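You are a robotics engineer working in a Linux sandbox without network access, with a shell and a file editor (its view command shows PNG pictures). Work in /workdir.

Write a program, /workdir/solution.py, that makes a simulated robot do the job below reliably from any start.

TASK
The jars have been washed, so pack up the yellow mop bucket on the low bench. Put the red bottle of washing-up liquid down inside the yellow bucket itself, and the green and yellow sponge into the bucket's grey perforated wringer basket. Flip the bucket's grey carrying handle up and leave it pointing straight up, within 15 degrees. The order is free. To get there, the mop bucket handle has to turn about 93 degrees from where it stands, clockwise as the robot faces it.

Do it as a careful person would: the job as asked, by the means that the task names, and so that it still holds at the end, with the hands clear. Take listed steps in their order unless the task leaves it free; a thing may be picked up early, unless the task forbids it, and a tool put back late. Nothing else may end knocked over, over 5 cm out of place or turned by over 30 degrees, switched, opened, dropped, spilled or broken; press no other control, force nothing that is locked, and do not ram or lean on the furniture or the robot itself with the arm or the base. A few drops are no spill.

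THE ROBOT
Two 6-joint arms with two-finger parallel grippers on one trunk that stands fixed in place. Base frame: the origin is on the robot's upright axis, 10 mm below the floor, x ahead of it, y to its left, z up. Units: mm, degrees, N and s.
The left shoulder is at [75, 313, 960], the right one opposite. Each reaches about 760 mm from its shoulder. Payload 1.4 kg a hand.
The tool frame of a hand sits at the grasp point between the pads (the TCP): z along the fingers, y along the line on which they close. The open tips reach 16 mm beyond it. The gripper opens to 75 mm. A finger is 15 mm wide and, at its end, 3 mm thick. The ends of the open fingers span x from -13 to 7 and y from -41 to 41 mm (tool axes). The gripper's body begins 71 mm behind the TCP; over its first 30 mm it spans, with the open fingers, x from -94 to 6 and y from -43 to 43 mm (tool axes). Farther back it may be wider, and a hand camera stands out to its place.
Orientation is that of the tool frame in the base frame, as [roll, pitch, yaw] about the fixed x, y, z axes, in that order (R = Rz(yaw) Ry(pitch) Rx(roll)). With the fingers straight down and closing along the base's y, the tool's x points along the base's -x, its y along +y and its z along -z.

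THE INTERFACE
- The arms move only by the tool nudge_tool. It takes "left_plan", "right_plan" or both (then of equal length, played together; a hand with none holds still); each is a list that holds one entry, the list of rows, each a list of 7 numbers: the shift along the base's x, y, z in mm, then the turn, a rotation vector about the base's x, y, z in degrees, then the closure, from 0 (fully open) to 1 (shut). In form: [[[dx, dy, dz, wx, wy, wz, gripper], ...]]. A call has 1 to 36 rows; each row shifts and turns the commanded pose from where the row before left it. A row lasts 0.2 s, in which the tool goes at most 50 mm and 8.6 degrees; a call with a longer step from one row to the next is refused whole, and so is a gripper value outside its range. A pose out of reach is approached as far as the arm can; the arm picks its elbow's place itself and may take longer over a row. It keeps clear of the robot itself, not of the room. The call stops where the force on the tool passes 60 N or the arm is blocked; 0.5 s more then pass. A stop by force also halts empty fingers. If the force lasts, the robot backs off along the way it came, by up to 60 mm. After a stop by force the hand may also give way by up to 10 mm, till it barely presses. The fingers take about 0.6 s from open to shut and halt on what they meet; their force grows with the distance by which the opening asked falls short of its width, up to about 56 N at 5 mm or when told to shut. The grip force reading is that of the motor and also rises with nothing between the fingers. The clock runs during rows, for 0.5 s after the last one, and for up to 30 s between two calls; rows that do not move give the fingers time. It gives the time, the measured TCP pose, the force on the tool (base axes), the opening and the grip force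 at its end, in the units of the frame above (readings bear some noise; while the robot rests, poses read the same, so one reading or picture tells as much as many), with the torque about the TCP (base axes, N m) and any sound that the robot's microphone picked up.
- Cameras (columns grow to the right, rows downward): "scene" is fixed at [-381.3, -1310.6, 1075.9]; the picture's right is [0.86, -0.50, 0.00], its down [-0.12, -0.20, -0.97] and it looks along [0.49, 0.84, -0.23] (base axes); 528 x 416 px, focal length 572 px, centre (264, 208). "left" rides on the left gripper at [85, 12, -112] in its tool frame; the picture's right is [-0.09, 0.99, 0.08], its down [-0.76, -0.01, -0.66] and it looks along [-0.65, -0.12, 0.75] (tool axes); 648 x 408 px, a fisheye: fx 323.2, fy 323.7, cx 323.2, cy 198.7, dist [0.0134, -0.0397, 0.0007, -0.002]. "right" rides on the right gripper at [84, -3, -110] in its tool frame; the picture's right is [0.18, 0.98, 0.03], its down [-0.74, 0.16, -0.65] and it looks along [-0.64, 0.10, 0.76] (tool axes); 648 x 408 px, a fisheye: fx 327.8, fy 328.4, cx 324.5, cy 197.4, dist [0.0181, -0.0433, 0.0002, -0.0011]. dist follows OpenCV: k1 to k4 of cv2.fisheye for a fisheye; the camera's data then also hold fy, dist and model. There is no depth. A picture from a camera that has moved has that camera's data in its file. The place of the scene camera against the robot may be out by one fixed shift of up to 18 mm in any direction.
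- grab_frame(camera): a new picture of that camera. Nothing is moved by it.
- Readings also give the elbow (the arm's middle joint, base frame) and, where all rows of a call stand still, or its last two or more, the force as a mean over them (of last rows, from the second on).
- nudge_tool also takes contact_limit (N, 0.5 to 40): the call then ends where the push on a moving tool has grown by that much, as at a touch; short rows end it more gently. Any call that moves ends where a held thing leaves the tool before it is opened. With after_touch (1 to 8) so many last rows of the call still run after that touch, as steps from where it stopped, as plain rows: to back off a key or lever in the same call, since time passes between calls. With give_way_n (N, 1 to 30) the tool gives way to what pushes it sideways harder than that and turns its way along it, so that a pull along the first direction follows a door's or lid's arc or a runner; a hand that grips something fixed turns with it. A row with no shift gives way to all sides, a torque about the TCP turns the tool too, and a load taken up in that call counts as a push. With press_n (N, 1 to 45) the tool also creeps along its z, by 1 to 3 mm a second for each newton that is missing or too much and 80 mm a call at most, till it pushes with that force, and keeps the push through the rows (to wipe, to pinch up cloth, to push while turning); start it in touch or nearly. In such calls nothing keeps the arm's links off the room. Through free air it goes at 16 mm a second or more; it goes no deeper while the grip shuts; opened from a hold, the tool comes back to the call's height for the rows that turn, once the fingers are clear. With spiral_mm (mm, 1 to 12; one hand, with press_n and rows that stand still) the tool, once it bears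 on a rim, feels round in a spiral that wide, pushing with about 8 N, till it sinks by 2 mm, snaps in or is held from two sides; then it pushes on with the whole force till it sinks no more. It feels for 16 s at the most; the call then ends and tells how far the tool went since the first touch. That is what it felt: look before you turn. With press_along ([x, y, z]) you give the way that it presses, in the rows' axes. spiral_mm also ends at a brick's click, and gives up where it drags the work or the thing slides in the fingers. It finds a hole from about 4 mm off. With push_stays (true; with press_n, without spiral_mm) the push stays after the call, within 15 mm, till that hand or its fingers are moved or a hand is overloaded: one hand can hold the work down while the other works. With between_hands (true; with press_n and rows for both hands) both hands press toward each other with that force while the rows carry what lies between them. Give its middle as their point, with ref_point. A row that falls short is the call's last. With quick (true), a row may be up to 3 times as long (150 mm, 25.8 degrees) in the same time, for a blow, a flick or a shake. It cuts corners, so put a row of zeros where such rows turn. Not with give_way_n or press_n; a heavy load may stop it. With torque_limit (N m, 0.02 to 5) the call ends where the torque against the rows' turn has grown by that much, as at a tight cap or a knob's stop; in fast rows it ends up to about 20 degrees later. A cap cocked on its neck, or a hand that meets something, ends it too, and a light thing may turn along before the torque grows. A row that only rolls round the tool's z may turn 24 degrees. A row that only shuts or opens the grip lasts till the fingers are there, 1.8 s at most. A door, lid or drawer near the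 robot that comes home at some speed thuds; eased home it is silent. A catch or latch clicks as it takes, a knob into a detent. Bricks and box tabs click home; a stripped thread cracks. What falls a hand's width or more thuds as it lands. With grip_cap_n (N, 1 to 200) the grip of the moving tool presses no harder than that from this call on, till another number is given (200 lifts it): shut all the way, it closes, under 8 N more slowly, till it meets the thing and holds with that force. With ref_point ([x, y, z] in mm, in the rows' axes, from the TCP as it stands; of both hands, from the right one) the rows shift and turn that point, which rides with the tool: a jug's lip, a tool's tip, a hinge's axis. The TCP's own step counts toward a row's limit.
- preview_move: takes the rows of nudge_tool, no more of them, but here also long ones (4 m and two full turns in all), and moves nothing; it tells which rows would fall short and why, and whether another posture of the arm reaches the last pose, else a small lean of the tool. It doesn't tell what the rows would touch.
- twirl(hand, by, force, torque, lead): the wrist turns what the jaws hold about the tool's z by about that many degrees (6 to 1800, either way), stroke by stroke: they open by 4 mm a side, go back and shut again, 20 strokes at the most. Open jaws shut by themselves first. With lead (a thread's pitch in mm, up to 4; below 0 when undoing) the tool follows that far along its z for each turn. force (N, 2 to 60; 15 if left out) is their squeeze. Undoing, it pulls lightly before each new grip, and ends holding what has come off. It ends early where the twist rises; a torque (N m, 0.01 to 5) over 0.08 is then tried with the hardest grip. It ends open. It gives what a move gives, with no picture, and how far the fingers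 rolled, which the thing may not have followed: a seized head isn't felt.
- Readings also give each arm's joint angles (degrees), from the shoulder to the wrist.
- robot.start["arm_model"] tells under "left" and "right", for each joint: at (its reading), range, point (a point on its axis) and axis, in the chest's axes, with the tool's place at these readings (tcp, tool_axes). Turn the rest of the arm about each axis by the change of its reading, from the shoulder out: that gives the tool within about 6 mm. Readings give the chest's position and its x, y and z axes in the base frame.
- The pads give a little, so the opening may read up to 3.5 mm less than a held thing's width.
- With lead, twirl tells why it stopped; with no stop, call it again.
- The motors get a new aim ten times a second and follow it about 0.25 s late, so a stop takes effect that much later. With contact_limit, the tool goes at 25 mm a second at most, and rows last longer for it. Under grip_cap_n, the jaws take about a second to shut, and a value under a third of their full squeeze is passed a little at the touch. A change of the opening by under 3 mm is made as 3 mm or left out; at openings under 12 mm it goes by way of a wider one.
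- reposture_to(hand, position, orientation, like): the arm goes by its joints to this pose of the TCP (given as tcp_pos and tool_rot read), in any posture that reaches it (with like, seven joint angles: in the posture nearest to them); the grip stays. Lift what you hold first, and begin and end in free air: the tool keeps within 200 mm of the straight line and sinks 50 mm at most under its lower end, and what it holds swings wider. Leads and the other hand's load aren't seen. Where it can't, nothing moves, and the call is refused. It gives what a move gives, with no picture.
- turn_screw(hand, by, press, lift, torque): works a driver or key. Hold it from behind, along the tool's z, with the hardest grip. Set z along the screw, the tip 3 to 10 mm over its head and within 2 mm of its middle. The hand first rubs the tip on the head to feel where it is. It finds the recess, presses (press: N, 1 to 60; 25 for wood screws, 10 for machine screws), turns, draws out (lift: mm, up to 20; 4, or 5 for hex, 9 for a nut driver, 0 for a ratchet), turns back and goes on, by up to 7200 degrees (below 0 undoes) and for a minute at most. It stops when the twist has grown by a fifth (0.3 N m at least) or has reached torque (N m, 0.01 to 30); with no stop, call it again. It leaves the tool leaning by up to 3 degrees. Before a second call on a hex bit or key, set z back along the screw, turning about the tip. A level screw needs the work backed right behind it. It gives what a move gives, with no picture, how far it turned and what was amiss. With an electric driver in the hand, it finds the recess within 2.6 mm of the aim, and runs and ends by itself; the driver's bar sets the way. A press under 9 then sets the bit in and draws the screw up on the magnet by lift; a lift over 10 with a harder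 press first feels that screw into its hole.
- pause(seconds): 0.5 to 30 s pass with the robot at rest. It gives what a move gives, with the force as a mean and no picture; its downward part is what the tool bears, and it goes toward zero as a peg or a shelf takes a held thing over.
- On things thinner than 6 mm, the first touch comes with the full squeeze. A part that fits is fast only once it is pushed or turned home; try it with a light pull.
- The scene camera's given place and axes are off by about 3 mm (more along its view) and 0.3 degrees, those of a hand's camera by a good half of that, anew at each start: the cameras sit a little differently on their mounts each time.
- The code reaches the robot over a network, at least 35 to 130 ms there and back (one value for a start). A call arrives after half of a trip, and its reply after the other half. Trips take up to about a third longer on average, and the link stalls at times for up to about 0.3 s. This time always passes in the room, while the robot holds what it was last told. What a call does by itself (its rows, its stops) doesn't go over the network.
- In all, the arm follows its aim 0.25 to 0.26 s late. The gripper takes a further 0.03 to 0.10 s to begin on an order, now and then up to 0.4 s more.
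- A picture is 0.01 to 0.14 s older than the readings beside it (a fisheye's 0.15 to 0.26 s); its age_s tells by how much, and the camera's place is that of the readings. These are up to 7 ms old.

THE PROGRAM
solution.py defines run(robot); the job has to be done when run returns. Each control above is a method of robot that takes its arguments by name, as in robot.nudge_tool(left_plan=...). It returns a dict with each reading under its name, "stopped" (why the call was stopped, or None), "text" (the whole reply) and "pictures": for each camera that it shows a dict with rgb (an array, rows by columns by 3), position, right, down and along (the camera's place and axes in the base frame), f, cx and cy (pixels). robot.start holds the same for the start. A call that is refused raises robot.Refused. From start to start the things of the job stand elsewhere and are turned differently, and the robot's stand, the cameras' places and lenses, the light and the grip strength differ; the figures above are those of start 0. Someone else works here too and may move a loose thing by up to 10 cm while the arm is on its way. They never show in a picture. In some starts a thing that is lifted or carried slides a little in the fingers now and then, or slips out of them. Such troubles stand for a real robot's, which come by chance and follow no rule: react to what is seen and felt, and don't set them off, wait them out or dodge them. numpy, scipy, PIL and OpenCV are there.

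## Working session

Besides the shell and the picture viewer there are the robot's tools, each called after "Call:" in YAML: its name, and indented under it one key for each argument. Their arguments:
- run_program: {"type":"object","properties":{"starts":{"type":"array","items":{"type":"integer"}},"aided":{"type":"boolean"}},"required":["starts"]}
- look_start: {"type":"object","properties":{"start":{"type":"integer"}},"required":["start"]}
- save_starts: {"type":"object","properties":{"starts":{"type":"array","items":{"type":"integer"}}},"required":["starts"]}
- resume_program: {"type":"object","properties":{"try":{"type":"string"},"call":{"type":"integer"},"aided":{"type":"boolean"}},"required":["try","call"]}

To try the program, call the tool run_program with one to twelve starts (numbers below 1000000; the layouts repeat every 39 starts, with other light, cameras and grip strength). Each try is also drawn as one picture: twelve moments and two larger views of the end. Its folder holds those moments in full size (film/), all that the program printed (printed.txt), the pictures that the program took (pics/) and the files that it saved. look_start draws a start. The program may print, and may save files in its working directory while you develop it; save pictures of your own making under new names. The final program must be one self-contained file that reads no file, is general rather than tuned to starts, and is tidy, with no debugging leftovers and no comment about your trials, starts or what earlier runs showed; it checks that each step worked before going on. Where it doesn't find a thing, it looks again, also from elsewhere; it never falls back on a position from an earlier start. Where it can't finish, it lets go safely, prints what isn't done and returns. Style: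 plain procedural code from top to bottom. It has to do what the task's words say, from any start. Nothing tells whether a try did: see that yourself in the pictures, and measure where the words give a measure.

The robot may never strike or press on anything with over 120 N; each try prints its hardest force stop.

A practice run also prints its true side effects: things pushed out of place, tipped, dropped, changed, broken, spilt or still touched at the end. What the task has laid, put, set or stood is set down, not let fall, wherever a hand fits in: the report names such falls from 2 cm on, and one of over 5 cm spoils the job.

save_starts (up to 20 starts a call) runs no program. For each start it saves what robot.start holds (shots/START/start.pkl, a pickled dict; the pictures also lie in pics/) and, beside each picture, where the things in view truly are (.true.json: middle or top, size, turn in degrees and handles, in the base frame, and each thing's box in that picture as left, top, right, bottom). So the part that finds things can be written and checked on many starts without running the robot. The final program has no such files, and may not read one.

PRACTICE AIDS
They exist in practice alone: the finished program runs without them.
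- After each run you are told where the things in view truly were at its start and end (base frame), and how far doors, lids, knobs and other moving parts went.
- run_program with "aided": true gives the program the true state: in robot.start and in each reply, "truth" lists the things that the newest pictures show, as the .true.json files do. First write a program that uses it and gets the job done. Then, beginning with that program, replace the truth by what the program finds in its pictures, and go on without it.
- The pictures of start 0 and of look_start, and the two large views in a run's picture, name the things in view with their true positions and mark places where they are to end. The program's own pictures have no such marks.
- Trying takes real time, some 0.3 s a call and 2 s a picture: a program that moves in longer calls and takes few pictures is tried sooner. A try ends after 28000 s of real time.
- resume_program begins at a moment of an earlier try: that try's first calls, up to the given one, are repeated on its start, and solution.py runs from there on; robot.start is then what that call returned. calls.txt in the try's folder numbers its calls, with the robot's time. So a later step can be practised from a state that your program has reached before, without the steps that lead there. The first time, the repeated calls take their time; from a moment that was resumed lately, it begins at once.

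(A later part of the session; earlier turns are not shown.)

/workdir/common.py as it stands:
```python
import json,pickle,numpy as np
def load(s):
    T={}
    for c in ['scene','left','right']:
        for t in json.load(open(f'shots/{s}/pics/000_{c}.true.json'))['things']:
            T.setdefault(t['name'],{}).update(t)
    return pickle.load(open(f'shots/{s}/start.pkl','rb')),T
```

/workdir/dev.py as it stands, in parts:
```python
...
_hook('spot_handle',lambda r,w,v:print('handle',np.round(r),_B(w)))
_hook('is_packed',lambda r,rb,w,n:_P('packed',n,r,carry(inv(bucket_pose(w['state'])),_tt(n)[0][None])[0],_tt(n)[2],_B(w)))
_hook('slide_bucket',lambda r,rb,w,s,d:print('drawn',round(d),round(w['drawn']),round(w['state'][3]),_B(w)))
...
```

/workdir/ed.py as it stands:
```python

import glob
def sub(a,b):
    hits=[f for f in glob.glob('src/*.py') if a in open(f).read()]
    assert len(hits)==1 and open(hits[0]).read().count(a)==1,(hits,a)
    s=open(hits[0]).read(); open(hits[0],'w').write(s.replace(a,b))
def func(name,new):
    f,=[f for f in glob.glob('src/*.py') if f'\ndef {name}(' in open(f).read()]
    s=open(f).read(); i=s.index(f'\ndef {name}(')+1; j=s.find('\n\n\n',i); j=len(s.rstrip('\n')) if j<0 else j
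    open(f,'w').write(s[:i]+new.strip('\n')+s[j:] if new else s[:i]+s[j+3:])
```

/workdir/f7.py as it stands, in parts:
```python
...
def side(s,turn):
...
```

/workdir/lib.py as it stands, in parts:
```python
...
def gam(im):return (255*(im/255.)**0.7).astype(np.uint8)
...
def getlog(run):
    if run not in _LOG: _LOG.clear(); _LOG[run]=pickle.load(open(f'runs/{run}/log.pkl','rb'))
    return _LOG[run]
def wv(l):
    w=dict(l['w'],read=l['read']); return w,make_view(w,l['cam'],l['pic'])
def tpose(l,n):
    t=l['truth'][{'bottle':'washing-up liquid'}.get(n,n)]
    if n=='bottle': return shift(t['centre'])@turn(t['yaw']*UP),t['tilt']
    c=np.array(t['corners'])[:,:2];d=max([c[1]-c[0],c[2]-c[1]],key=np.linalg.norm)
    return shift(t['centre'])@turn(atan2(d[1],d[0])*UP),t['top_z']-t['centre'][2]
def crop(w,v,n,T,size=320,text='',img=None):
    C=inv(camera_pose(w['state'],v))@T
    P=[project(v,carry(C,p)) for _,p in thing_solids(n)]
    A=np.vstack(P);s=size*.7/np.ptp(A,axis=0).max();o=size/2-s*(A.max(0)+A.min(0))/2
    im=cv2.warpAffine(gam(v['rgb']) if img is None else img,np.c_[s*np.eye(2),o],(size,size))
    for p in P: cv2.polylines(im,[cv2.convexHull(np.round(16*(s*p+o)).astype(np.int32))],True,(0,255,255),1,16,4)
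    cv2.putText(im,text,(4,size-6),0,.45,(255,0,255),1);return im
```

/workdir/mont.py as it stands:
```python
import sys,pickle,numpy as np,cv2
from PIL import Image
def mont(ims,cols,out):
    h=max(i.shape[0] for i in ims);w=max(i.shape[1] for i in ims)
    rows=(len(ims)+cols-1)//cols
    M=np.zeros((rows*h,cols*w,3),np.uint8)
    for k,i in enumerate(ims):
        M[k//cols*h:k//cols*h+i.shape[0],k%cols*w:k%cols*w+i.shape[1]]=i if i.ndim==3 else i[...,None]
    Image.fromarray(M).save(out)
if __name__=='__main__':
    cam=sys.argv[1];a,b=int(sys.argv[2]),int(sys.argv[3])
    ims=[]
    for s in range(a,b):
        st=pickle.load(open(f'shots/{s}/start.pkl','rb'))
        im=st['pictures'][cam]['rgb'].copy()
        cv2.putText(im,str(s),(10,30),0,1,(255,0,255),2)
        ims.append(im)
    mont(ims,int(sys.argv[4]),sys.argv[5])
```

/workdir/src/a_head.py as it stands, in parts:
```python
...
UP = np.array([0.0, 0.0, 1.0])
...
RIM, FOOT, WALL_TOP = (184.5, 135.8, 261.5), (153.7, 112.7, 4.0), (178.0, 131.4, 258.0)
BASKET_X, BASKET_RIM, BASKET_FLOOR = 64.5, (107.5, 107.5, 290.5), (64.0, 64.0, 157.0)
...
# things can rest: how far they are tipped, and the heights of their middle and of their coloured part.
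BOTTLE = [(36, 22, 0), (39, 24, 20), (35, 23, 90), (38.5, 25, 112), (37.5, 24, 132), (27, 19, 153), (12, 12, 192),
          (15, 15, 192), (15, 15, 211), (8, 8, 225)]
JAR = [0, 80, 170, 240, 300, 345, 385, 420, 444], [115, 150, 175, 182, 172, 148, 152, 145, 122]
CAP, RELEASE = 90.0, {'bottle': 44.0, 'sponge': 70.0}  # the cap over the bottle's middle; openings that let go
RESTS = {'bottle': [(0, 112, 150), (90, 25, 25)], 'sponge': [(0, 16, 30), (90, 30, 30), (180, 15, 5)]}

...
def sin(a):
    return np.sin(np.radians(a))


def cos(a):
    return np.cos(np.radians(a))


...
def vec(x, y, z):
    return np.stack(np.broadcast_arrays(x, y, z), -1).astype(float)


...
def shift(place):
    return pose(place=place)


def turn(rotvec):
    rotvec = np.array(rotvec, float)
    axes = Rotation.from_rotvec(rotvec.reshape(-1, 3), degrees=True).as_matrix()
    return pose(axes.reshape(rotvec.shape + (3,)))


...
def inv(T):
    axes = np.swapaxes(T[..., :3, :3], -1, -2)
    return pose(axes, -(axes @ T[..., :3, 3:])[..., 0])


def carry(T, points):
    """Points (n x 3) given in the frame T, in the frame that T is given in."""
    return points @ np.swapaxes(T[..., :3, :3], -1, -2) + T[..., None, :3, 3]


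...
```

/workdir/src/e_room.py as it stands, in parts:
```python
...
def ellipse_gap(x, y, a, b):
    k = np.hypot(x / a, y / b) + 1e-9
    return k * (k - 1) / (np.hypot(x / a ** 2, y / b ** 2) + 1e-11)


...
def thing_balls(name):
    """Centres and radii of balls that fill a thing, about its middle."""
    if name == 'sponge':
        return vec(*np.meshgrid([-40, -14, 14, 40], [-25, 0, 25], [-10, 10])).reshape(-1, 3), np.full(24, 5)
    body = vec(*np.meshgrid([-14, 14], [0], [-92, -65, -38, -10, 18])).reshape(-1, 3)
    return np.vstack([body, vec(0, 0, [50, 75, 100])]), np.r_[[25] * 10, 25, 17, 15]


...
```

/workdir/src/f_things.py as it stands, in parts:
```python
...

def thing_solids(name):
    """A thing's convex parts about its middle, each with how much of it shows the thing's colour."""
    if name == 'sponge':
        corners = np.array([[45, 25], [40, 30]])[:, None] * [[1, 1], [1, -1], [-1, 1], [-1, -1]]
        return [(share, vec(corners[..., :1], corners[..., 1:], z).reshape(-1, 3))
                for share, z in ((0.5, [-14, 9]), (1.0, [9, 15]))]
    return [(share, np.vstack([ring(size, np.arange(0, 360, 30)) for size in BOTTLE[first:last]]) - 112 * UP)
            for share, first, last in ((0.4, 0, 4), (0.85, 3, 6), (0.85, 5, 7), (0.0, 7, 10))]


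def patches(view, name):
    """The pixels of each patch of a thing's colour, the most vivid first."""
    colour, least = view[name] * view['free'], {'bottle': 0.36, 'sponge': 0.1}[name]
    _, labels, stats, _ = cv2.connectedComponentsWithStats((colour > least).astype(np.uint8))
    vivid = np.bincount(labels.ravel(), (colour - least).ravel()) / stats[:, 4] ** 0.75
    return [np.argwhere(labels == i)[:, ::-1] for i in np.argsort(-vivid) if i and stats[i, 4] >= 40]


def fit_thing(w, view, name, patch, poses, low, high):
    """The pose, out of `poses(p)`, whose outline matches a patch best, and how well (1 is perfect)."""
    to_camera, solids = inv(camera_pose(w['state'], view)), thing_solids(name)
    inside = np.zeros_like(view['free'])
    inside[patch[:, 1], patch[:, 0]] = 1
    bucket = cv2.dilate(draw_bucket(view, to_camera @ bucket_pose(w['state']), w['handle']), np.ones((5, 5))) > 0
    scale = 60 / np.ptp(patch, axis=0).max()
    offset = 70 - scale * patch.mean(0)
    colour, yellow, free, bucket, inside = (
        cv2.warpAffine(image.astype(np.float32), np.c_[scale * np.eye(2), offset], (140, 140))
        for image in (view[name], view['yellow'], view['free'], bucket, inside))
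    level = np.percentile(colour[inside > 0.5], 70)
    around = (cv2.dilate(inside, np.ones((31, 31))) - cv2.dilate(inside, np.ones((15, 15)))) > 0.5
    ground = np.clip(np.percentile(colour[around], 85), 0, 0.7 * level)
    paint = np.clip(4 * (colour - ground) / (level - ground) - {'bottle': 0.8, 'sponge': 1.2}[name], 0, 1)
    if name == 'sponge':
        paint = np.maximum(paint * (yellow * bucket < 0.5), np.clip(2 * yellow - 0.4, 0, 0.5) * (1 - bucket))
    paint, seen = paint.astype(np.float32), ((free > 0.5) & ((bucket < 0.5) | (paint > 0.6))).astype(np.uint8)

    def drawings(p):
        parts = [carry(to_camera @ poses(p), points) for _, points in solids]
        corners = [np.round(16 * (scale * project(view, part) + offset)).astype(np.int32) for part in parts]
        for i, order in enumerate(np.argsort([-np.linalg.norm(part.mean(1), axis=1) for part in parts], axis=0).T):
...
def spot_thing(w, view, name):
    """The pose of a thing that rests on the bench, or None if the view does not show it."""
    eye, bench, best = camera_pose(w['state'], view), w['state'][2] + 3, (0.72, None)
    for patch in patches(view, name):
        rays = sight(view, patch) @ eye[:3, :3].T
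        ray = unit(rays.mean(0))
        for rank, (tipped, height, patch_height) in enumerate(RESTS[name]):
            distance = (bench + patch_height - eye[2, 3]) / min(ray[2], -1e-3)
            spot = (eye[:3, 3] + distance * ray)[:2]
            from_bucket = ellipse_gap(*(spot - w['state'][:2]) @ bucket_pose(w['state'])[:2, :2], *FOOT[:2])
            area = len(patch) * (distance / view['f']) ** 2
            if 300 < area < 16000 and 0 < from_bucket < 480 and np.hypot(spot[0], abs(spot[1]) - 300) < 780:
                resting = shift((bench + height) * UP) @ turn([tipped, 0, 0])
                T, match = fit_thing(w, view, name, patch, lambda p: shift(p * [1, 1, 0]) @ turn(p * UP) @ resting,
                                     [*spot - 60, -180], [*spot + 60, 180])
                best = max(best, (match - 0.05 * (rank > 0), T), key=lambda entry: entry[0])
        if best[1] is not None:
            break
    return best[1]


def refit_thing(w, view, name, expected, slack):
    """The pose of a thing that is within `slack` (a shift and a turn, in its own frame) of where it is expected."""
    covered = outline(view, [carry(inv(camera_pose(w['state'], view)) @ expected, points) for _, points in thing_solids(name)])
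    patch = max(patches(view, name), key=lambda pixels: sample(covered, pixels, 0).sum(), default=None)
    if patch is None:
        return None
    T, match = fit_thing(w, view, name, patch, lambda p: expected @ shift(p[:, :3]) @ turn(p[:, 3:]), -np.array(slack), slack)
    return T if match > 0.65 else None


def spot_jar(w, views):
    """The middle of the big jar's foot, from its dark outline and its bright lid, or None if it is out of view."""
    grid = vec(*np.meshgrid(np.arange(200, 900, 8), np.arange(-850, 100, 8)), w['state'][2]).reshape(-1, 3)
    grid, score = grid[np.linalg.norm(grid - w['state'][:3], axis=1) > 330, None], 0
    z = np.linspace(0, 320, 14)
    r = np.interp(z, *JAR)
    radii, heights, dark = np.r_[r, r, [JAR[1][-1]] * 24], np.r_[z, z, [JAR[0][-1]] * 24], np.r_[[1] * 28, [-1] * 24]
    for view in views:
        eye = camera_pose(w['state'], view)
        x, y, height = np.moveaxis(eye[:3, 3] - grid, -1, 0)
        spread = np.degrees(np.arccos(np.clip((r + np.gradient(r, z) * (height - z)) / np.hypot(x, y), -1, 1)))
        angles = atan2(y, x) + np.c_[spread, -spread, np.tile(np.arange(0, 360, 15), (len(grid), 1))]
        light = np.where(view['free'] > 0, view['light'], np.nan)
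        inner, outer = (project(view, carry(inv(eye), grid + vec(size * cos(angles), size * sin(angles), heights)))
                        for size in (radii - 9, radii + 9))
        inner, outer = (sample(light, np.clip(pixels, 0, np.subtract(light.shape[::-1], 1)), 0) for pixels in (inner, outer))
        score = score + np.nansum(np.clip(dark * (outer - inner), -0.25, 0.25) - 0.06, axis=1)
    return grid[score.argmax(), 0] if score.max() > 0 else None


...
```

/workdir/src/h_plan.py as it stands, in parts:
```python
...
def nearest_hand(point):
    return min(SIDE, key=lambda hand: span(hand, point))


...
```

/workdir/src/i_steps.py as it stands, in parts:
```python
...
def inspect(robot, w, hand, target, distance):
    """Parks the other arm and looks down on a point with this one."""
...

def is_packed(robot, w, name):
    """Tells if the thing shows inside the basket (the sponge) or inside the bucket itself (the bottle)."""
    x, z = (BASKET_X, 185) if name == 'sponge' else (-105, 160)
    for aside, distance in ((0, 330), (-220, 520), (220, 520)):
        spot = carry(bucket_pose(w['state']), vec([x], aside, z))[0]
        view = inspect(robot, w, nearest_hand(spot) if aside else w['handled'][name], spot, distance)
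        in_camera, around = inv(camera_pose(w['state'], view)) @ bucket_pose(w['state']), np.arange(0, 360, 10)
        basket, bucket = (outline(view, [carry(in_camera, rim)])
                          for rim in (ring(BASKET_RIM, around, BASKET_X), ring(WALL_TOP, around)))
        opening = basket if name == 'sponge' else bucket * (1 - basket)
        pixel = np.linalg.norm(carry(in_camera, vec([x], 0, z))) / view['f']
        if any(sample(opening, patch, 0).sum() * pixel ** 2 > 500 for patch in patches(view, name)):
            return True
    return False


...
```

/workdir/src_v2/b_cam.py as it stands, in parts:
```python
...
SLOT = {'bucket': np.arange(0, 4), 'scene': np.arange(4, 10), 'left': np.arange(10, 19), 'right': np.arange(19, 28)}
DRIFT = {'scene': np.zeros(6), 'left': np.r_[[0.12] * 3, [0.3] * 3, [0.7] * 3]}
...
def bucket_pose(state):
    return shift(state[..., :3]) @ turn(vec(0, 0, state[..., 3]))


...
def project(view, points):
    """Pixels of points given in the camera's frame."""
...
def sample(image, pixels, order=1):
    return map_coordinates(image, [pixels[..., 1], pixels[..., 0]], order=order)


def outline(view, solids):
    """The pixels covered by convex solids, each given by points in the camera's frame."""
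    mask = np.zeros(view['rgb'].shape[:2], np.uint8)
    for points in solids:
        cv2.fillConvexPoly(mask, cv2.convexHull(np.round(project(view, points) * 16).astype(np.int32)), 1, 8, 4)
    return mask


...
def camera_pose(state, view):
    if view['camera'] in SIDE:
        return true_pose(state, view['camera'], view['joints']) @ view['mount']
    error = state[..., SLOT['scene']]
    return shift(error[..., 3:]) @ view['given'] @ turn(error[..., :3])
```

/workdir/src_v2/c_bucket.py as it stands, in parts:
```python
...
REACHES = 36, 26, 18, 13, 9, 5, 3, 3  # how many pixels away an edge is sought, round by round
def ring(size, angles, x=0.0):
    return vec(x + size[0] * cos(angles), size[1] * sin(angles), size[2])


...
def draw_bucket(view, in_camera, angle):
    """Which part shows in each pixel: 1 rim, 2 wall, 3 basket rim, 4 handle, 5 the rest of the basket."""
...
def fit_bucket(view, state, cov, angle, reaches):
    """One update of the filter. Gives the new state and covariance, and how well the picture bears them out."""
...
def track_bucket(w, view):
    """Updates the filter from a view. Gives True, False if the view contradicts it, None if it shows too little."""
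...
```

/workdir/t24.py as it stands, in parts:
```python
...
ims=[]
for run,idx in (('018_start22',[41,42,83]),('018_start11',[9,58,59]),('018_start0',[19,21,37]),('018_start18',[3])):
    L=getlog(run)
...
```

View /workdir/v/a.png

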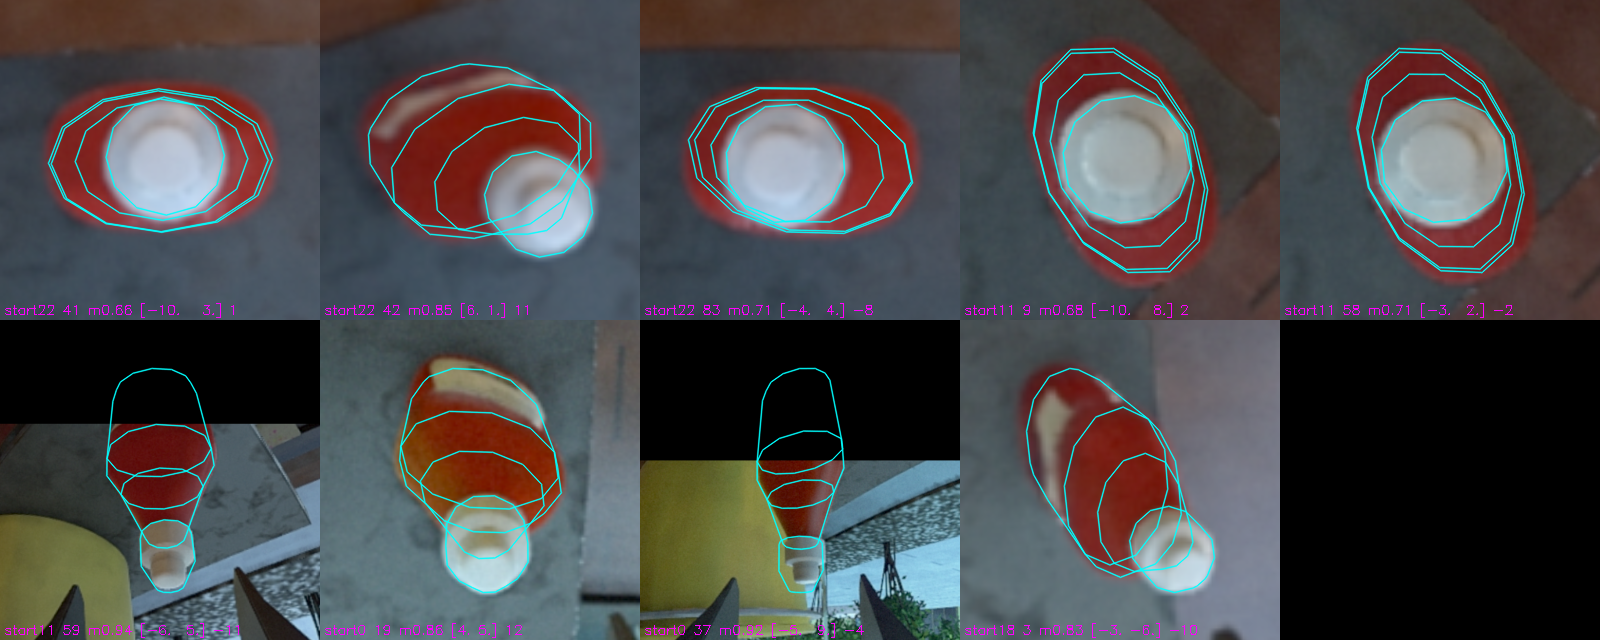

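```bash
cd /workdir && export OMP_NUM_THREADS=1 OPENBLAS_NUM_THREADS=1 && cat > t25.py <<'E'
from lib import *
from scipy.optimize import least_squares
D=[]
for run,idx in (('018_start22',[41,42,46,83,84]),('018_start11',[58,59,15,19]),('018_start0',[19,20,37]),('018_start18',[3]),('018_start34',[26]),('017_start0',[18])):
    L=getlog(run)
    for i in idx:
        w,v=wv(L[i]);T0,_=tpose(L[i],'bottle')
        if v['camera']=='scene':continue
        cov=outline(v,[carry(inv(camera_pose(w['state'],v))@T0,p) for _,p in thing_solids('bottle')])
        patch=max(patches(v,'bottle'),key=lambda px:sample(cov,px,0).sum())
        T,m=fit_thing(w,v,'bottle',patch,lambda p:T0@shift(p),[-30,-30,-8],[30,30,8])
        C=inv(camera_pose(w['state'],v))@T
        A=np.vstack([project(v,carry(C,p)) for _,p in thing_solids('bottle')]);s=150/np.ptp(A,axis=0).max();o=100-s*(A.max(0)+A.min(0))/2
        r,g,b=cv2.split(v['rgb'].astype(np.float32))
        W=lambda im:cv2.warpAffine(im.astype(np.float32),np.c_[s*np.eye(2),o],(200,200))
        lev=np.percentile(sample(v['bottle'],patch,0),70)
        paint=np.clip(4*W(v['bottle'])/lev-1.6,0,1)
        D.append((w,v,T,C,s,o,paint,W(v['free'])>.5))
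def rings(x):
    n=x[0];a=np.arange(0,360,15)
    R=[(x[1],x[2],0),(x[3],x[4],20),(x[5],x[6],85),(x[7],x[8],112),(x[9],x[10],130),(x[11],x[12],153),(x[13],x[13],x[14]),(x[15],x[15],x[14]),(x[15],x[15],x[16]),(8,8,x[17])]
    return [vec(r[0]*np.sign(cos(a))*abs(cos(a))**(n if i<6 else 1),r[1]*np.sign(sin(a))*abs(sin(a))**(n if i<6 else 1),r[2]-112) for i,r in enumerate(R)]
def solids(x):
    R=rings(x);return [(s,np.vstack(R[a:b])) for s,a,b in ((.999,0,3),(.999,2,4),(1,3,6),(1,5,7),(0,7,10))]
def res1(x,d,sh):
    w,v,T,C,s,o,paint,free=d
    P=[(c,carry(C@shift(sh),p)) for c,p in solids(x)];P.sort(key=lambda e:-np.linalg.norm(e[1].mean(0)))
    im=np.zeros((800,800),np.float32)
    for c,p in P: cv2.fillConvexPoly(im,cv2.convexHull(np.round(16*(4*(s*project(v,p)+o)+1.5)).astype(np.int32)),c,8,4)
    lab=cv2.erode(cv2.resize((abs(im-.999)<1e-4).astype(np.float32),(200,200)),np.ones((3,3)))>.5
    im=cv2.resize(im,(200,200),interpolation=cv2.INTER_AREA)
    return cv2.GaussianBlur((im-paint)*free*np.where(lab,0.3,1).astype(np.float32),(0,0),1.5)[::2,::2].ravel()
x0=np.array([.8,36,22,39,24,35,23,38.5,25,37.5,24,27,19,12,192,15,211,225.]);x=x0.copy();S=np.zeros((len(D),3))
st=np.r_[.03,[.5]*17];sg=np.r_[.2,[1.5]*13,4,.5,4,2]
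for it in range(7):
    n=18+3*len(D);H=np.zeros((n,n));g=np.zeros(n);tot=0
    for k,d in enumerate(D):
        r=res1(x,d,S[k]);tot+=r@r
        J=np.array([(res1(x+st*e,d,S[k])-res1(x-st*e,d,S[k]))/2/(st@e) for e in np.eye(18)]+[(res1(x,d,S[k]+.7*e)-res1(x,d,S[k]-.7*e))/1.4 for e in np.eye(3)])
        ix=np.r_[np.arange(18),18+3*k+np.arange(3)];H[np.ix_(ix,ix)]+=J@J.T;g[ix]+=J@r
    pr=8/np.r_[sg,[6]*(n-18)]**2;dx=-np.linalg.solve(H+np.diag(pr),g+pr*np.r_[x-x0,S.ravel()]);x+=dx[:18];S+=dx[18:].reshape(-1,3)
print(tot,x.round(2));print(S.round().T)
thing_solids=lambda n:solids(x)
import lib;lib.thing_solids=thing_solids
mont([crop(d[0],d[1],'bottle',d[2]@shift(s),320) for d,s in zip(D,S)],5,'v/a.png')
E
python t25.py
```

```text
1120.7616 [  0.8   36.01  21.71  38.74  23.5   34.85  22.67  38.12  24.43  37.57  24.13  25.62  18.81  10.59 193.57  15.44 210.34 225.  ]
[[-0. -0. -1. -0. -1. -0.  0.  0. -1.  0. -1.  1.  1. -1. -1.]
 [-1. -0. -0. -0.  2. -0.  1.  0. -0.  1.  0. -0. -0. -0.  1.]
 [ 1. -0.  1.  4. -0.  3. -2.  0.  2. -0. -5. -4.  0.  1. -4.]]
```

View /workdir/v/a.png

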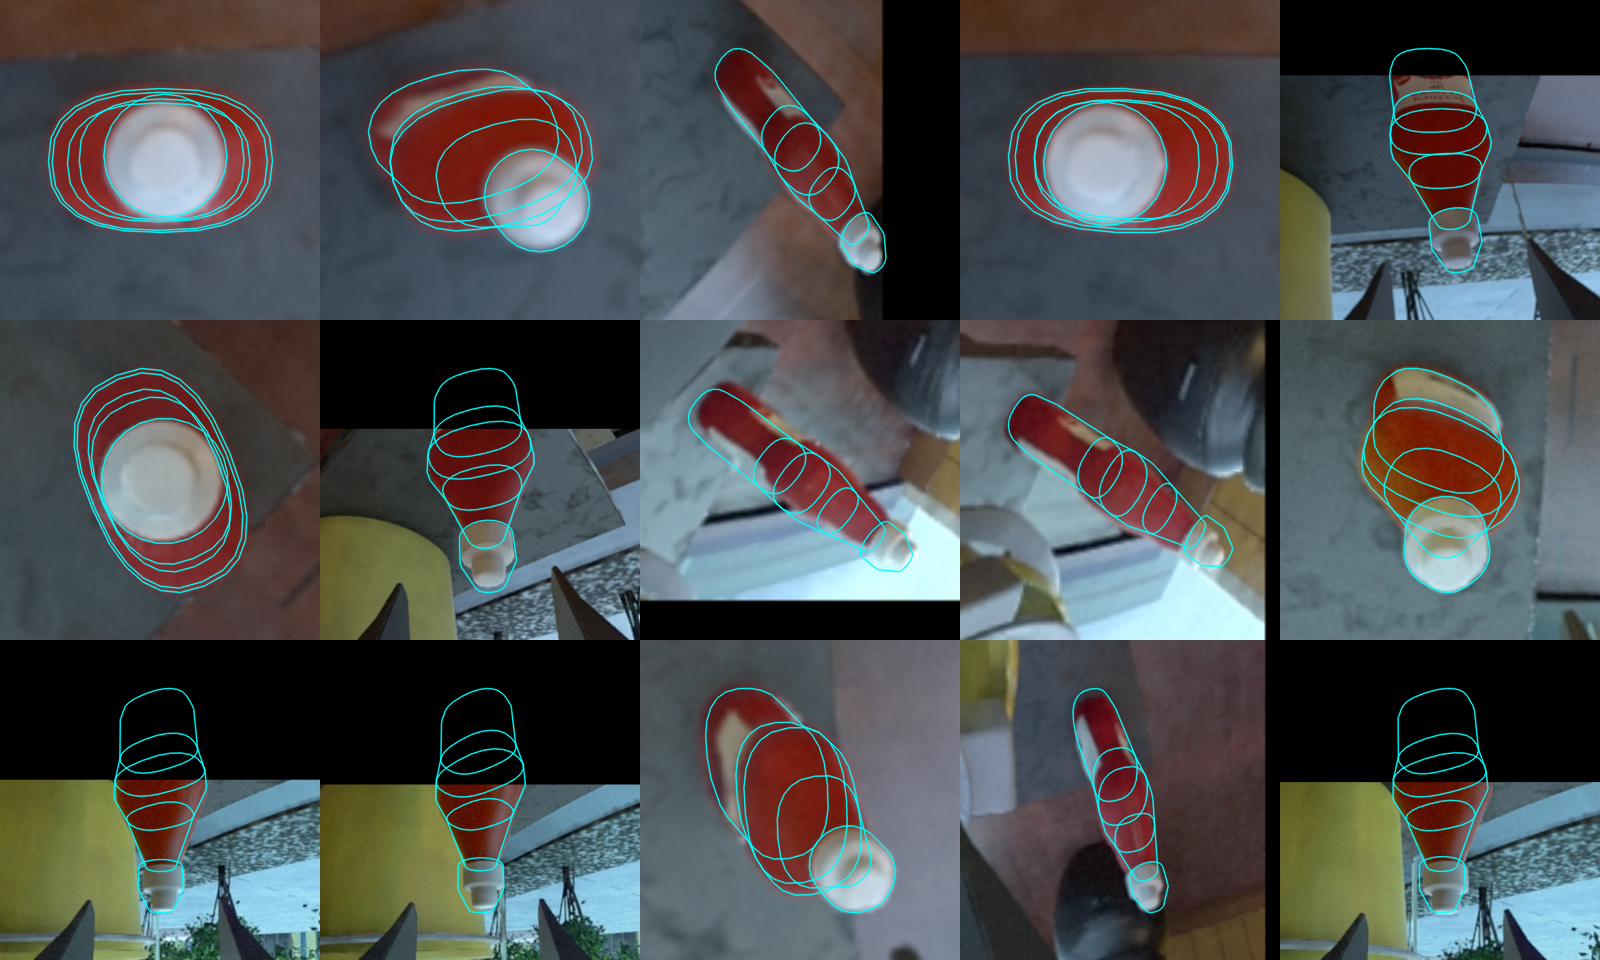

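```bash
cd /workdir && export OMP_NUM_THREADS=1 OPENBLAS_NUM_THREADS=1 && cat > e9.py <<'E'
from ed import *
sub("""BOTTLE = [(36, 22, 0), (39, 24, 20), (35, 23, 90), (38.5, 25, 112), (37.5, 24, 132), (27, 19, 153), (12, 12, 192),
          (15, 15, 192), (15, 15, 211), (8, 8, 225)]""","""BOTTLE = [(36, 22, 0), (38.5, 23.5, 20), (35, 23, 90), (38, 24.5, 112), (37.5, 24, 130), (26, 19, 153), (11, 11, 193),
          (15.4, 15.4, 193), (15.4, 15.4, 210), (8, 8, 225)]""")
sub("""RESTS = {'bottle': [(0, 112, 150), (90, 25, 25)], 'sponge': [(0, 16, 30), (90, 30, 30), (180, 15, 5)]}""",
"""RESTS = {'bottle': [((0, 0, 0), 112, 150), ((90, 0, 0), 25, 25)],
         'sponge': [((0, 0, 0), 16, 30), ((90, 0, 0), 30, 30), ((180, 0, 0), 15, 20), ((0, 90, 0), 45, 45)]}""")
func('thing_solids','''
def thing_solids(name):
    """A thing's convex parts about its middle, each with how much of it shows the thing's colour."""
    if name == 'sponge':
        corners = np.array([[45, 25], [40, 30]])[:, None] * [[1, 1], [1, -1], [-1, 1], [-1, -1]]
        return [(share, vec(corners[..., :1], corners[..., 1:], z).reshape(-1, 3))
                for share, z in ((0.5, [-14, 9]), (1.0, [9, 15]))]
    around = np.arange(0, 360, 22.5)
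    boxy = 1 + 0.07 * sin(2 * around[:, None]) ** 2 * [1, 1, 0]
    rings = [ring(size, around) * (boxy if size[0] > size[1] else 1) - 112 * UP for size in BOTTLE]
    return [(share, np.vstack(rings[first:last])) for share, first, last in ((0.5, 0, 3), (0.9, 2, 6), (0.9, 5, 7), (0, 7, 10))]


def bucket_parts(w, view):
    """Which part of the bucket shows in each pixel of a view."""
    return draw_bucket(view, inv(camera_pose(w['state'], view)) @ bucket_pose(w['state']), w['handle'])
''')
func('patches','''
def patches(w, view, name):
    """The pixels of the patches of a thing's colours that stand out from their surroundings, the clearest first."""
    clear, found = view['free'] * (cv2.dilate(bucket_parts(w, view), np.ones((5, 5))) == 0), []
    for key, least, step in SHADES[name]:
        _, labels, stats, _ = cv2.connectedComponentsWithStats((view[key] * clear > least).astype(np.uint8))
        for i in np.nonzero(stats[1:, 4] >= 40)[0] + 1:
            inside = (labels == i).astype(np.uint8)
            around = cv2.dilate(inside, np.ones((17, 17))) > cv2.dilate(inside, np.ones((9, 9)))
            contrast = np.median(view[key][inside > 0]) - np.median(view[key][around & (clear > 0)].tolist() or [1])
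            found.append((contrast / step, np.argwhere(inside)[:, ::-1]))
    return [pixels for contrast, pixels in sorted(found, key=lambda entry: -entry[0]) if contrast > 1]
''')
sub("""RESTS = {'bottle'""","""SHADES = {'bottle': [('bottle', 0.3, 0.2), ('bottle', 0.45, 0.17)], 'sponge': [('sponge', 0.1, 0.07), ('yellow', 0.4, 0.35)]}
RESTS = {'bottle'""")
sub("""    bucket = cv2.dilate(draw_bucket(view, to_camera @ bucket_pose(w['state']), w['handle']), np.ones((5, 5))) > 0
""","""    bucket = cv2.dilate(bucket_parts(w, view), np.ones((5, 5))) > 0
""")
sub("level = np.percentile(colour[inside > 0.5], 70)","level = max(np.percentile(colour[inside > 0.5], 70), 0.12)")
sub("{'bottle': 0.8, 'sponge': 1.2}[name]","1.2")
sub("    for patch in patches(view, name):\n        rays","    for patch in patches(w, view, name):\n        rays")
sub("turn([tipped, 0, 0])","turn(tipped)")
sub("patch = max(patches(view, name),","patch = max(patches(w, view, name),")
sub("""def spot_jar(""",'''def packed_area(w, view, name):
    """How many square millimetres of the thing's colours show inside the basket (sponge) or the bucket (bottle)."""
    in_camera = inv(camera_pose(w['state'], view)) @ bucket_pose(w['state'])
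    rim, x, part = (BASKET_RIM, BASKET_X, 5) if name == 'sponge' else (WALL_TOP, 0, 2)
    inside = outline(view, [carry(in_camera, ring(rim, np.arange(0, 360, 10), x))]) * (bucket_parts(w, view) == part)
    inside = cv2.erode(inside, np.ones((5, 5))) * view['free'] > 0
    if name == 'sponge':
        shows = (view['sponge'] > 0.08) | (view['yellow'] > 0.35)
    else:
        red, light = (view[key] - np.median(view[key][inside].tolist() or [0]) for key in ('bottle', 'light'))
        shows = (red > 0.18) | (view['yellow'] < 0.35) & (light > 0.3)
    pixel = np.linalg.norm(carry(in_camera, vec([x], 0, 200))) / view['f']
    disc = cv2.getStructuringElement(cv2.MORPH_ELLIPSE, (int(16 / pixel) + 1,) * 2)
    return cv2.morphologyEx((shows & inside).astype(np.uint8), cv2.MORPH_OPEN, disc).sum() * pixel ** 2


def spot_jar(''')
func('is_packed','''
def is_packed(robot, w, name):
    """Looks for the thing in its place, from above and then past the basket from either side."""
    for aside, distance in ((0, 380), (-170, 520), (170, 520)):
        spot = carry(bucket_pose(w['state']), vec([BASKET_X if name == 'sponge' else -105], aside, 185))[0]
        view = inspect(robot, w, nearest_hand(spot) if aside else w['handled'][name], spot, distance)
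        if packed_area(w, view, name) > 300:
            return True
    return False
''')
E
python e9.py && cat > t26.py <<'E'
from lib import *
from multiprocessing import Pool
np.set_printoptions(precision=0)
def one(run):
    out={};L=getlog(run)
    for i,l in enumerate(L):
        if l['cam']=='scene' or not l['w'] or 'inspect' not in l['tag'] and 'calib' not in l['tag']: continue
        w,v=wv(l)
        if not track_bucket(w,v):continue
        for n in RESTS:
            try:T,_=tpose(l,n)
            except KeyError:continue
            p=(inv(bucket_pose(w['state']))@T)[:3,3];ins=ellipse_gap(p[0],p[1],170,120)<0
            a=packed_area(w,v,n)
            if not ins and a>0: out.setdefault('FP '+n,[]).append((i,round(a)))
            if ins and 'is_packed' in l['tag']: out.setdefault(n,[]).append((i,round(a)))
    return run,out
if __name__=='__main__':
    for r in Pool(2).map(one,sorted(os.path.basename(p) for a in sys.argv[1:] for p in glob.glob('runs/'+a))):print(*r)
E
python t26.py '017*' '018*'
```

```text
017_start0 {'bottle': [(28, 0), (29, 0), (113, 0)], 'sponge': [(113, 6229)]}
017_start10 {'FP sponge': [(15, 1540), (39, 875)]}
017_start22 {'sponge': [(27, 4923), (58, 808)], 'bottle': [(58, 3693)]}
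018_start0 {'bottle': [(47, 0), (48, 0), (49, 1307)]}
018_start10 {'bottle': [(20, 0), (21, 0), (22, 0)]}
018_start11 {'bottle': [(73, 280), (74, 0)]}
018_start18 {'bottle': [(22, 1806), (23, 1223), (35, 0)], 'sponge': [(35, 5460)]}
018_start22 {'sponge': [(33, 1832), (94, 4553)], 'bottle': [(94, 3515)]}
018_start34 {'sponge': [(26, 4043), (27, 267), (28, 5484), (56, 4889)], 'bottle': [(56, 2432)]}
```

```bash
cd /workdir && export OMP_NUM_THREADS=1 OPENBLAS_NUM_THREADS=1 && cat > t27.py <<'E'
from lib import *
import lib
from multiprocessing import Pool
np.set_printoptions(precision=0)
M=[];_f=lib.fit_thing
def ft(*a):
    r=_f(*a);M.append(r);return r
lib.fit_thing=ft
def one(run):
    out=[];L=getlog(run);seen=set();ok={'bottle':[],'sponge':[]};t0=time.time();k=0
    for i,l in enumerate(L):
        if not l['w'] or not('find_thing' in l['tag'] or l['tag'].endswith(' inspect')): continue
        key=(l['cam'],*np.round(np.array(l['pic']['position'])/40),*[x for n in RESTS if {'bottle':'washing-up liquid'}.get(n,n) in l['truth'] for x in (tpose(l,n)[0][:3,3]/20).round()])
        if key in seen: continue
        seen.add(key)
        w,v=wv(l)
        if track_bucket(w,v) is False:continue
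        for n in RESTS:
            try:T,tilt=tpose(l,n)
            except KeyError:continue
            p=(inv(bucket_pose(w['state']))@T)[:3,3];ins=ellipse_gap(p[0],p[1],170,120)<0
            px=project(v,carry(inv(camera_pose(w['state'],v))@T,thing_balls(n)[0]))
            vis=(sample(v['free'],px,0)*(sample(bucket_parts(w,v),px,0)==0)).mean()*(not ins)
            M.clear();P=spot_thing(w,v,n);k+=1
            m=max([e[1] for e in M if P is None or e[0] is P],default=0)
            if P is None:
                if vis>.8: out.append(f'MISS {n} {i} {l["cam"]} m{m:.2f}')
            elif np.linalg.norm((P-T)[:3,3])>30: out.append(f'WRONG {n} {i} {l["cam"]} {(P-T)[:3,3]} m{m:.2f} v{vis:.1f}')
            else: ok[n].append(m)
    return run,{n:(len(a),*np.percentile(a,[0,50]).round(2).tolist()) for n,a in ok.items() if a},f'{(time.time()-t0)/max(k,1):.1f}s',' | '.join(out)
if __name__=='__main__':
    for r in Pool(2).imap(one,sorted(os.path.basename(p) for a in sys.argv[1:] for p in glob.glob('runs/'+a))):print(*r)
E
timeout 570 python t27.py '018*'
```

```text
018_start0 {'bottle': (2, 0.88, 0.89), 'sponge': (7, 0.79, 0.97)} 0.2s MISS bottle 11 scene m0.52
018_start10 {'bottle': (2, 0.87, 0.88), 'sponge': (5, 0.77, 0.97)} 0.2s 
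018_start11 {'bottle': (4, 0.79, 0.83), 'sponge': (23, 0.78, 0.97)} 0.2s MISS bottle 13 scene m0.46 | MISS bottle 19 right m0.69 | WRONG sponge 24 right [-726.  637.   31.] m0.78 v0.0 | MISS bottle 25 right m0.64 | MISS bottle 30 right m0.63 | MISS bottle 40 right m0.64 | WRONG bottle 76 left [-355.  -23.   -3.] m0.72 v0.0 | MISS sponge 117 left m0.77 | WRONG bottle 118 scene [-410. -245.  -91.] m0.78 v0.0 | MISS sponge 118 scene m0.72 | MISS sponge 119 left m0.73 | MISS sponge 124 left m0.76 | MISS sponge 128 right m0.75
018_start18 {'bottle': (2, 0.9, 0.9), 'sponge': (2, 0.95, 0.97)} 0.2s 
018_start22 {'bottle': (9, 0.72, 0.86), 'sponge': (7, 0.83, 0.95)} 0.2s WRONG bottle 49 scene [-18.  33.   2.] m0.75 v0.8 | WRONG sponge 51 right [-178.  358. -160.] m0.85 v0.0
018_start34 {'bottle': (3, 0.81, 0.88), 'sponge': (4, 0.95, 0.99)} 0.2s MISS bottle 15 right m0.53
```

```bash
cd /workdir && export OMP_NUM_THREADS=1 OPENBLAS_NUM_THREADS=1 && cat > t28.py <<'E'
from lib import *
ims=[]
for a in sys.argv[2:]:
    r,idx=a.split(':',1);L=getlog(r)
    for i in eval(idx):
        w,v=wv(L[i]);ok=track_bucket(w,v);P=bucket_parts(w,v)
        im=gam(v['rgb']);im[cv2.morphologyEx(P,cv2.MORPH_GRADIENT,np.ones((2,2)))>0]=(0,255,255)
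        cv2.putText(im,f"{r} {i} {ok} {L[i]['tag']}",(10,400),0,.6,(255,0,255),2);ims.append(im)
mont(ims,int(sys.argv[1]),'v/a.png')
E
python t28.py 3 '017_start0:[29]' '018_start10:[20,21,22]' '018_start11:[71,117]' '017_start10:[15]' '018_start22:[51]' '018_start34:[15]'
```

```text
(no output)
```

View /workdir/v/a.png

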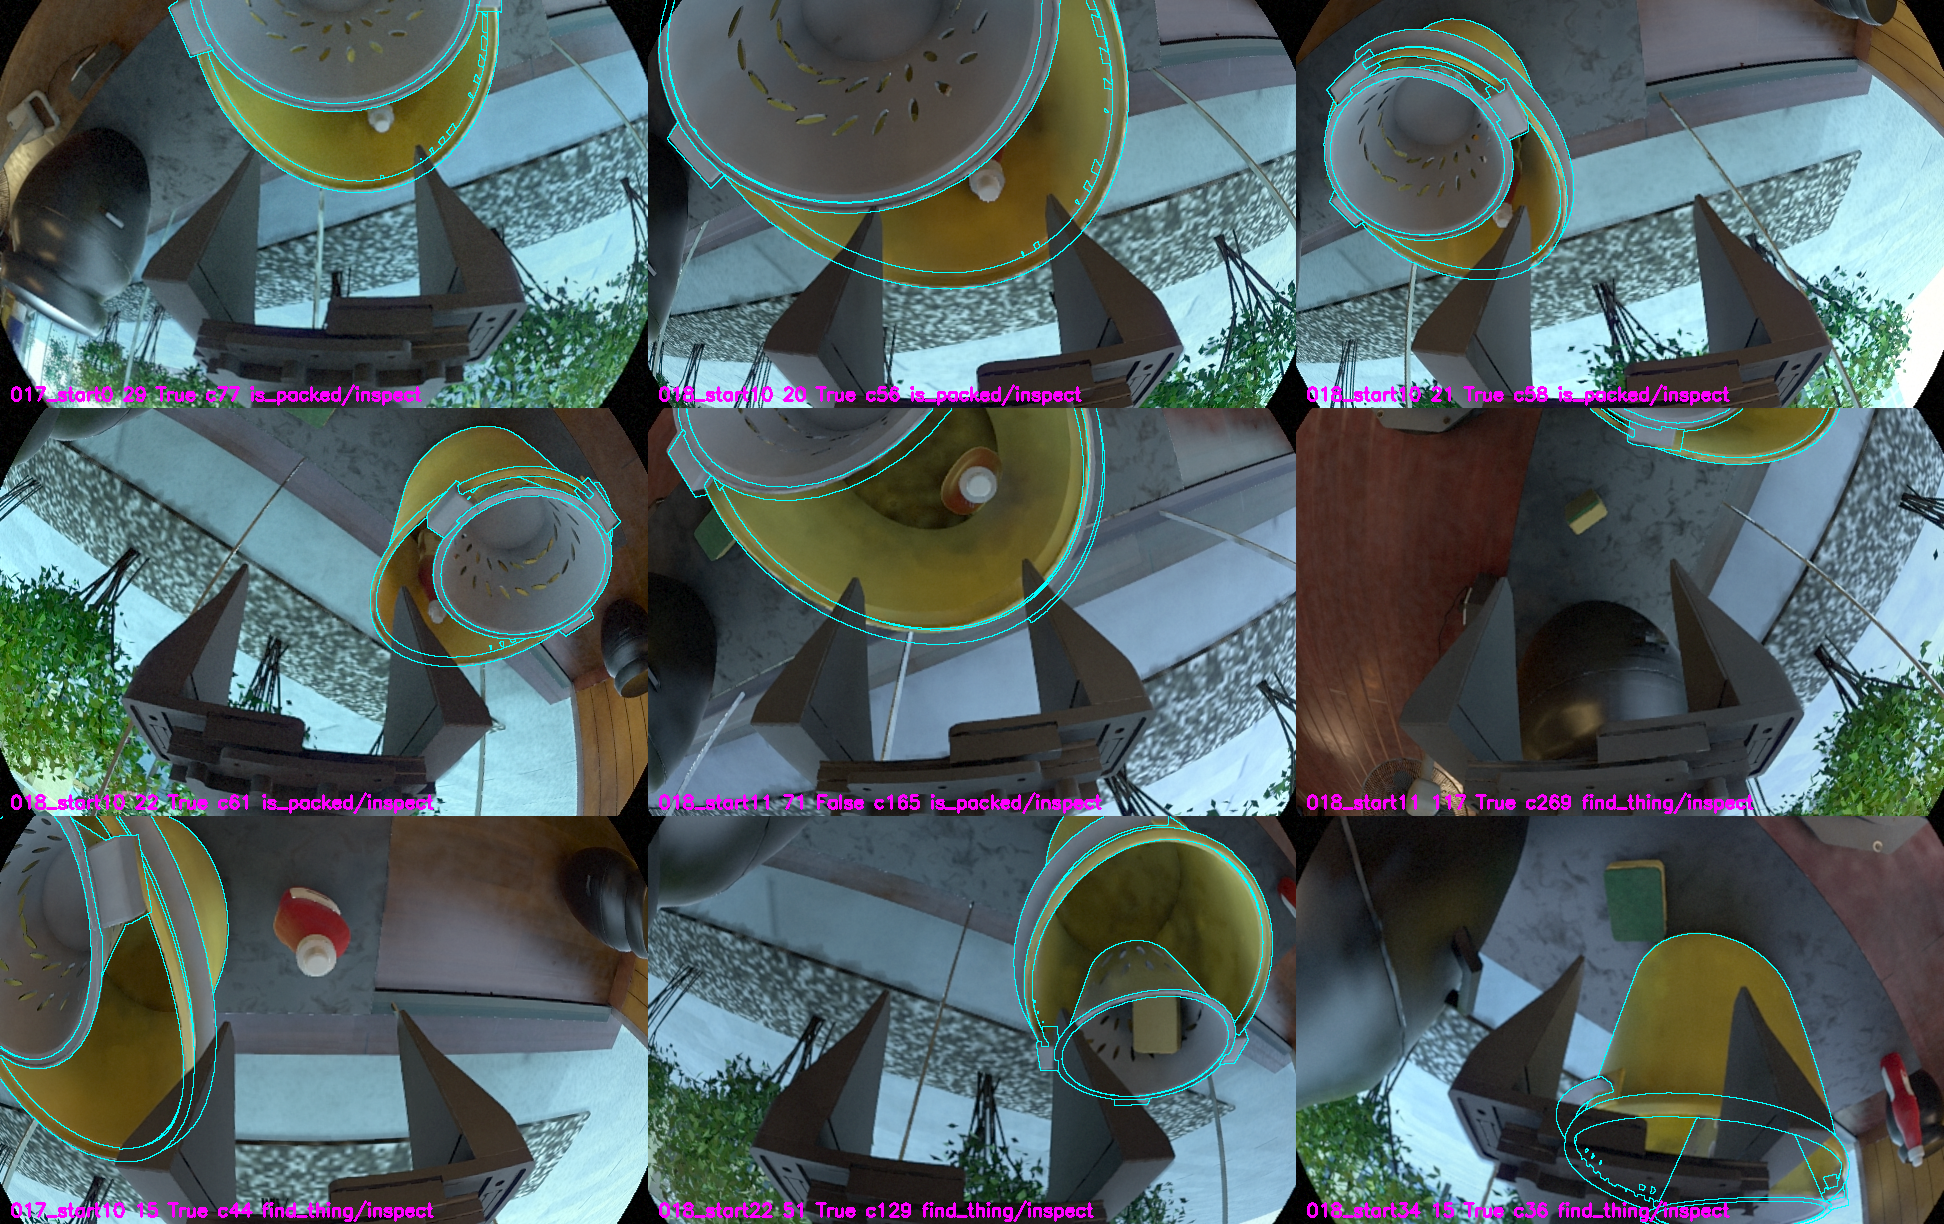

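```bash
cd /workdir && export OMP_NUM_THREADS=1 OPENBLAS_NUM_THREADS=1 && python - <<'E'
from ed import *
sub("(view['yellow'] < 0.35) & (light > 0.3)","(view['yellow'] < 0.4) & (light > 0)")
sub("(view['yellow'] > 0.35)","(view['yellow'] > 0.4)")
sub("int(16 / pixel)","int(13 / pixel)")
sub("if packed_area(w, view, name) > 300:","if packed_area(w, view, name) > {'bottle': 150, 'sponge': 900}[name]:")
E
python t26.py '017*' '018*'; cat > t29.py <<'E'
from lib import *
from multiprocessing import Pool
def one(run):
    out=[];L=getlog(run)
    for i,l in enumerate(L):
        if not l['w'] or '_grip' in l['tag']: continue
        w,v=wv(l)
        if track_bucket(w,v) is False:
            drift = np.zeros(28);drift[SLOT['bucket']], drift[SLOT[v['camera']]] = (0.7, 0.7, 0, 0.15), DRIFT[v['camera']]
            f=[fit_bucket(v,w['state'],w['cov']+np.diag((k*drift)**2),w['handle'],REACHES) for k in(1,5)]
            e=np.linalg.norm((w['state'][:2]-l['truth']['mop bucket handle']['pivot'][:2]))
            if e<20: out.append(f"{run} {i} {l['cam']} {l['tag'][:24]} "+' '.join(f"[{g['hits']} {g['share']:.2f} {g['surprise']:.0f}]" for g in f))
    return out
if __name__=='__main__':
    for r in Pool(2).map(one,sorted(os.path.basename(p) for a in sys.argv[1:] for p in glob.glob('runs/'+a))):
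        for l in r[:12]:print(l)
E
python t29.py '018*'
```

```text
017_start0 {'bottle': [(28, 0), (29, 597), (113, 0)], 'FP sponge': [(71, 116), (84, 114)], 'sponge': [(113, 6209)]}
017_start10 {}
017_start22 {'sponge': [(27, 4929), (58, 826)], 'bottle': [(58, 3851)]}
018_start0 {'bottle': [(47, 0), (48, 334), (49, 1724)]}
018_start10 {'bottle': [(20, 161), (21, 0), (22, 209)]}
018_start11 {'bottle': [(73, 839), (74, 0)]}
018_start18 {'bottle': [(22, 1882), (23, 1420), (35, 0)], 'sponge': [(35, 5466)]}
018_start22 {'sponge': [(33, 1536), (94, 4447)], 'bottle': [(94, 3627)]}
018_start34 {'sponge': [(26, 3671), (27, 417), (28, 5241), (56, 4811)], 'bottle': [(56, 2692)]}
018_start0 5 left c8 calibrate [29 0.28 2] [82 0.86 9]
018_start0 10 left c20 find_thing/inspect [70 0.50 24] [120 0.88 6]
018_start0 12 left c23 slide_bucket/inspect [40 0.33 4] [96 0.81 6]
018_start0 14 left c27 push/bucket_stays [19 0.21 6] [61 0.79 7]
018_start0 20 left c43 pack/pick_up [67 0.45 3] [93 0.61 4]
018_start0 32 left c92 is_packed/inspect [34 0.38 12] [83 0.91 5]
018_start0 51 left c148 push/bucket_stays [31 0.47 2] [44 0.73 5]
018_start11 63 left c142 put_in/bucket_stays [21 0.41 6] [22 0.44 1]
018_start11 66 left c147 put_in/bucket_stays [26 0.36 10] [46 0.66 2]
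018_start11 71 left c165 is_packed/inspect [43 0.50 11] [58 0.67 2]
018_start11 113 scene c257 push/bucket_stays [68 0.46 0] [67 0.46 0]
018_start18 12 left c27 put_in/bucket_stays [20 0.41 1] [19 0.39 0]
018_start18 15 left c32 put_in/bucket_stays [31 0.41 1] [31 0.40 0]
018_start18 37 left c96 raise_handle/bucket_ [47 0.44 2] [52 0.49 2]
018_start22 11 left c25 push/bucket_stays [22 0.42 2] [27 0.48 0]
018_start22 99 right c250 raise_handle/bucket [27 0.33 3] [28 0.34 1]
018_start34 47 left c133 put_in/bucket_stays [29 0.46 4] [28 0.45 0]
```

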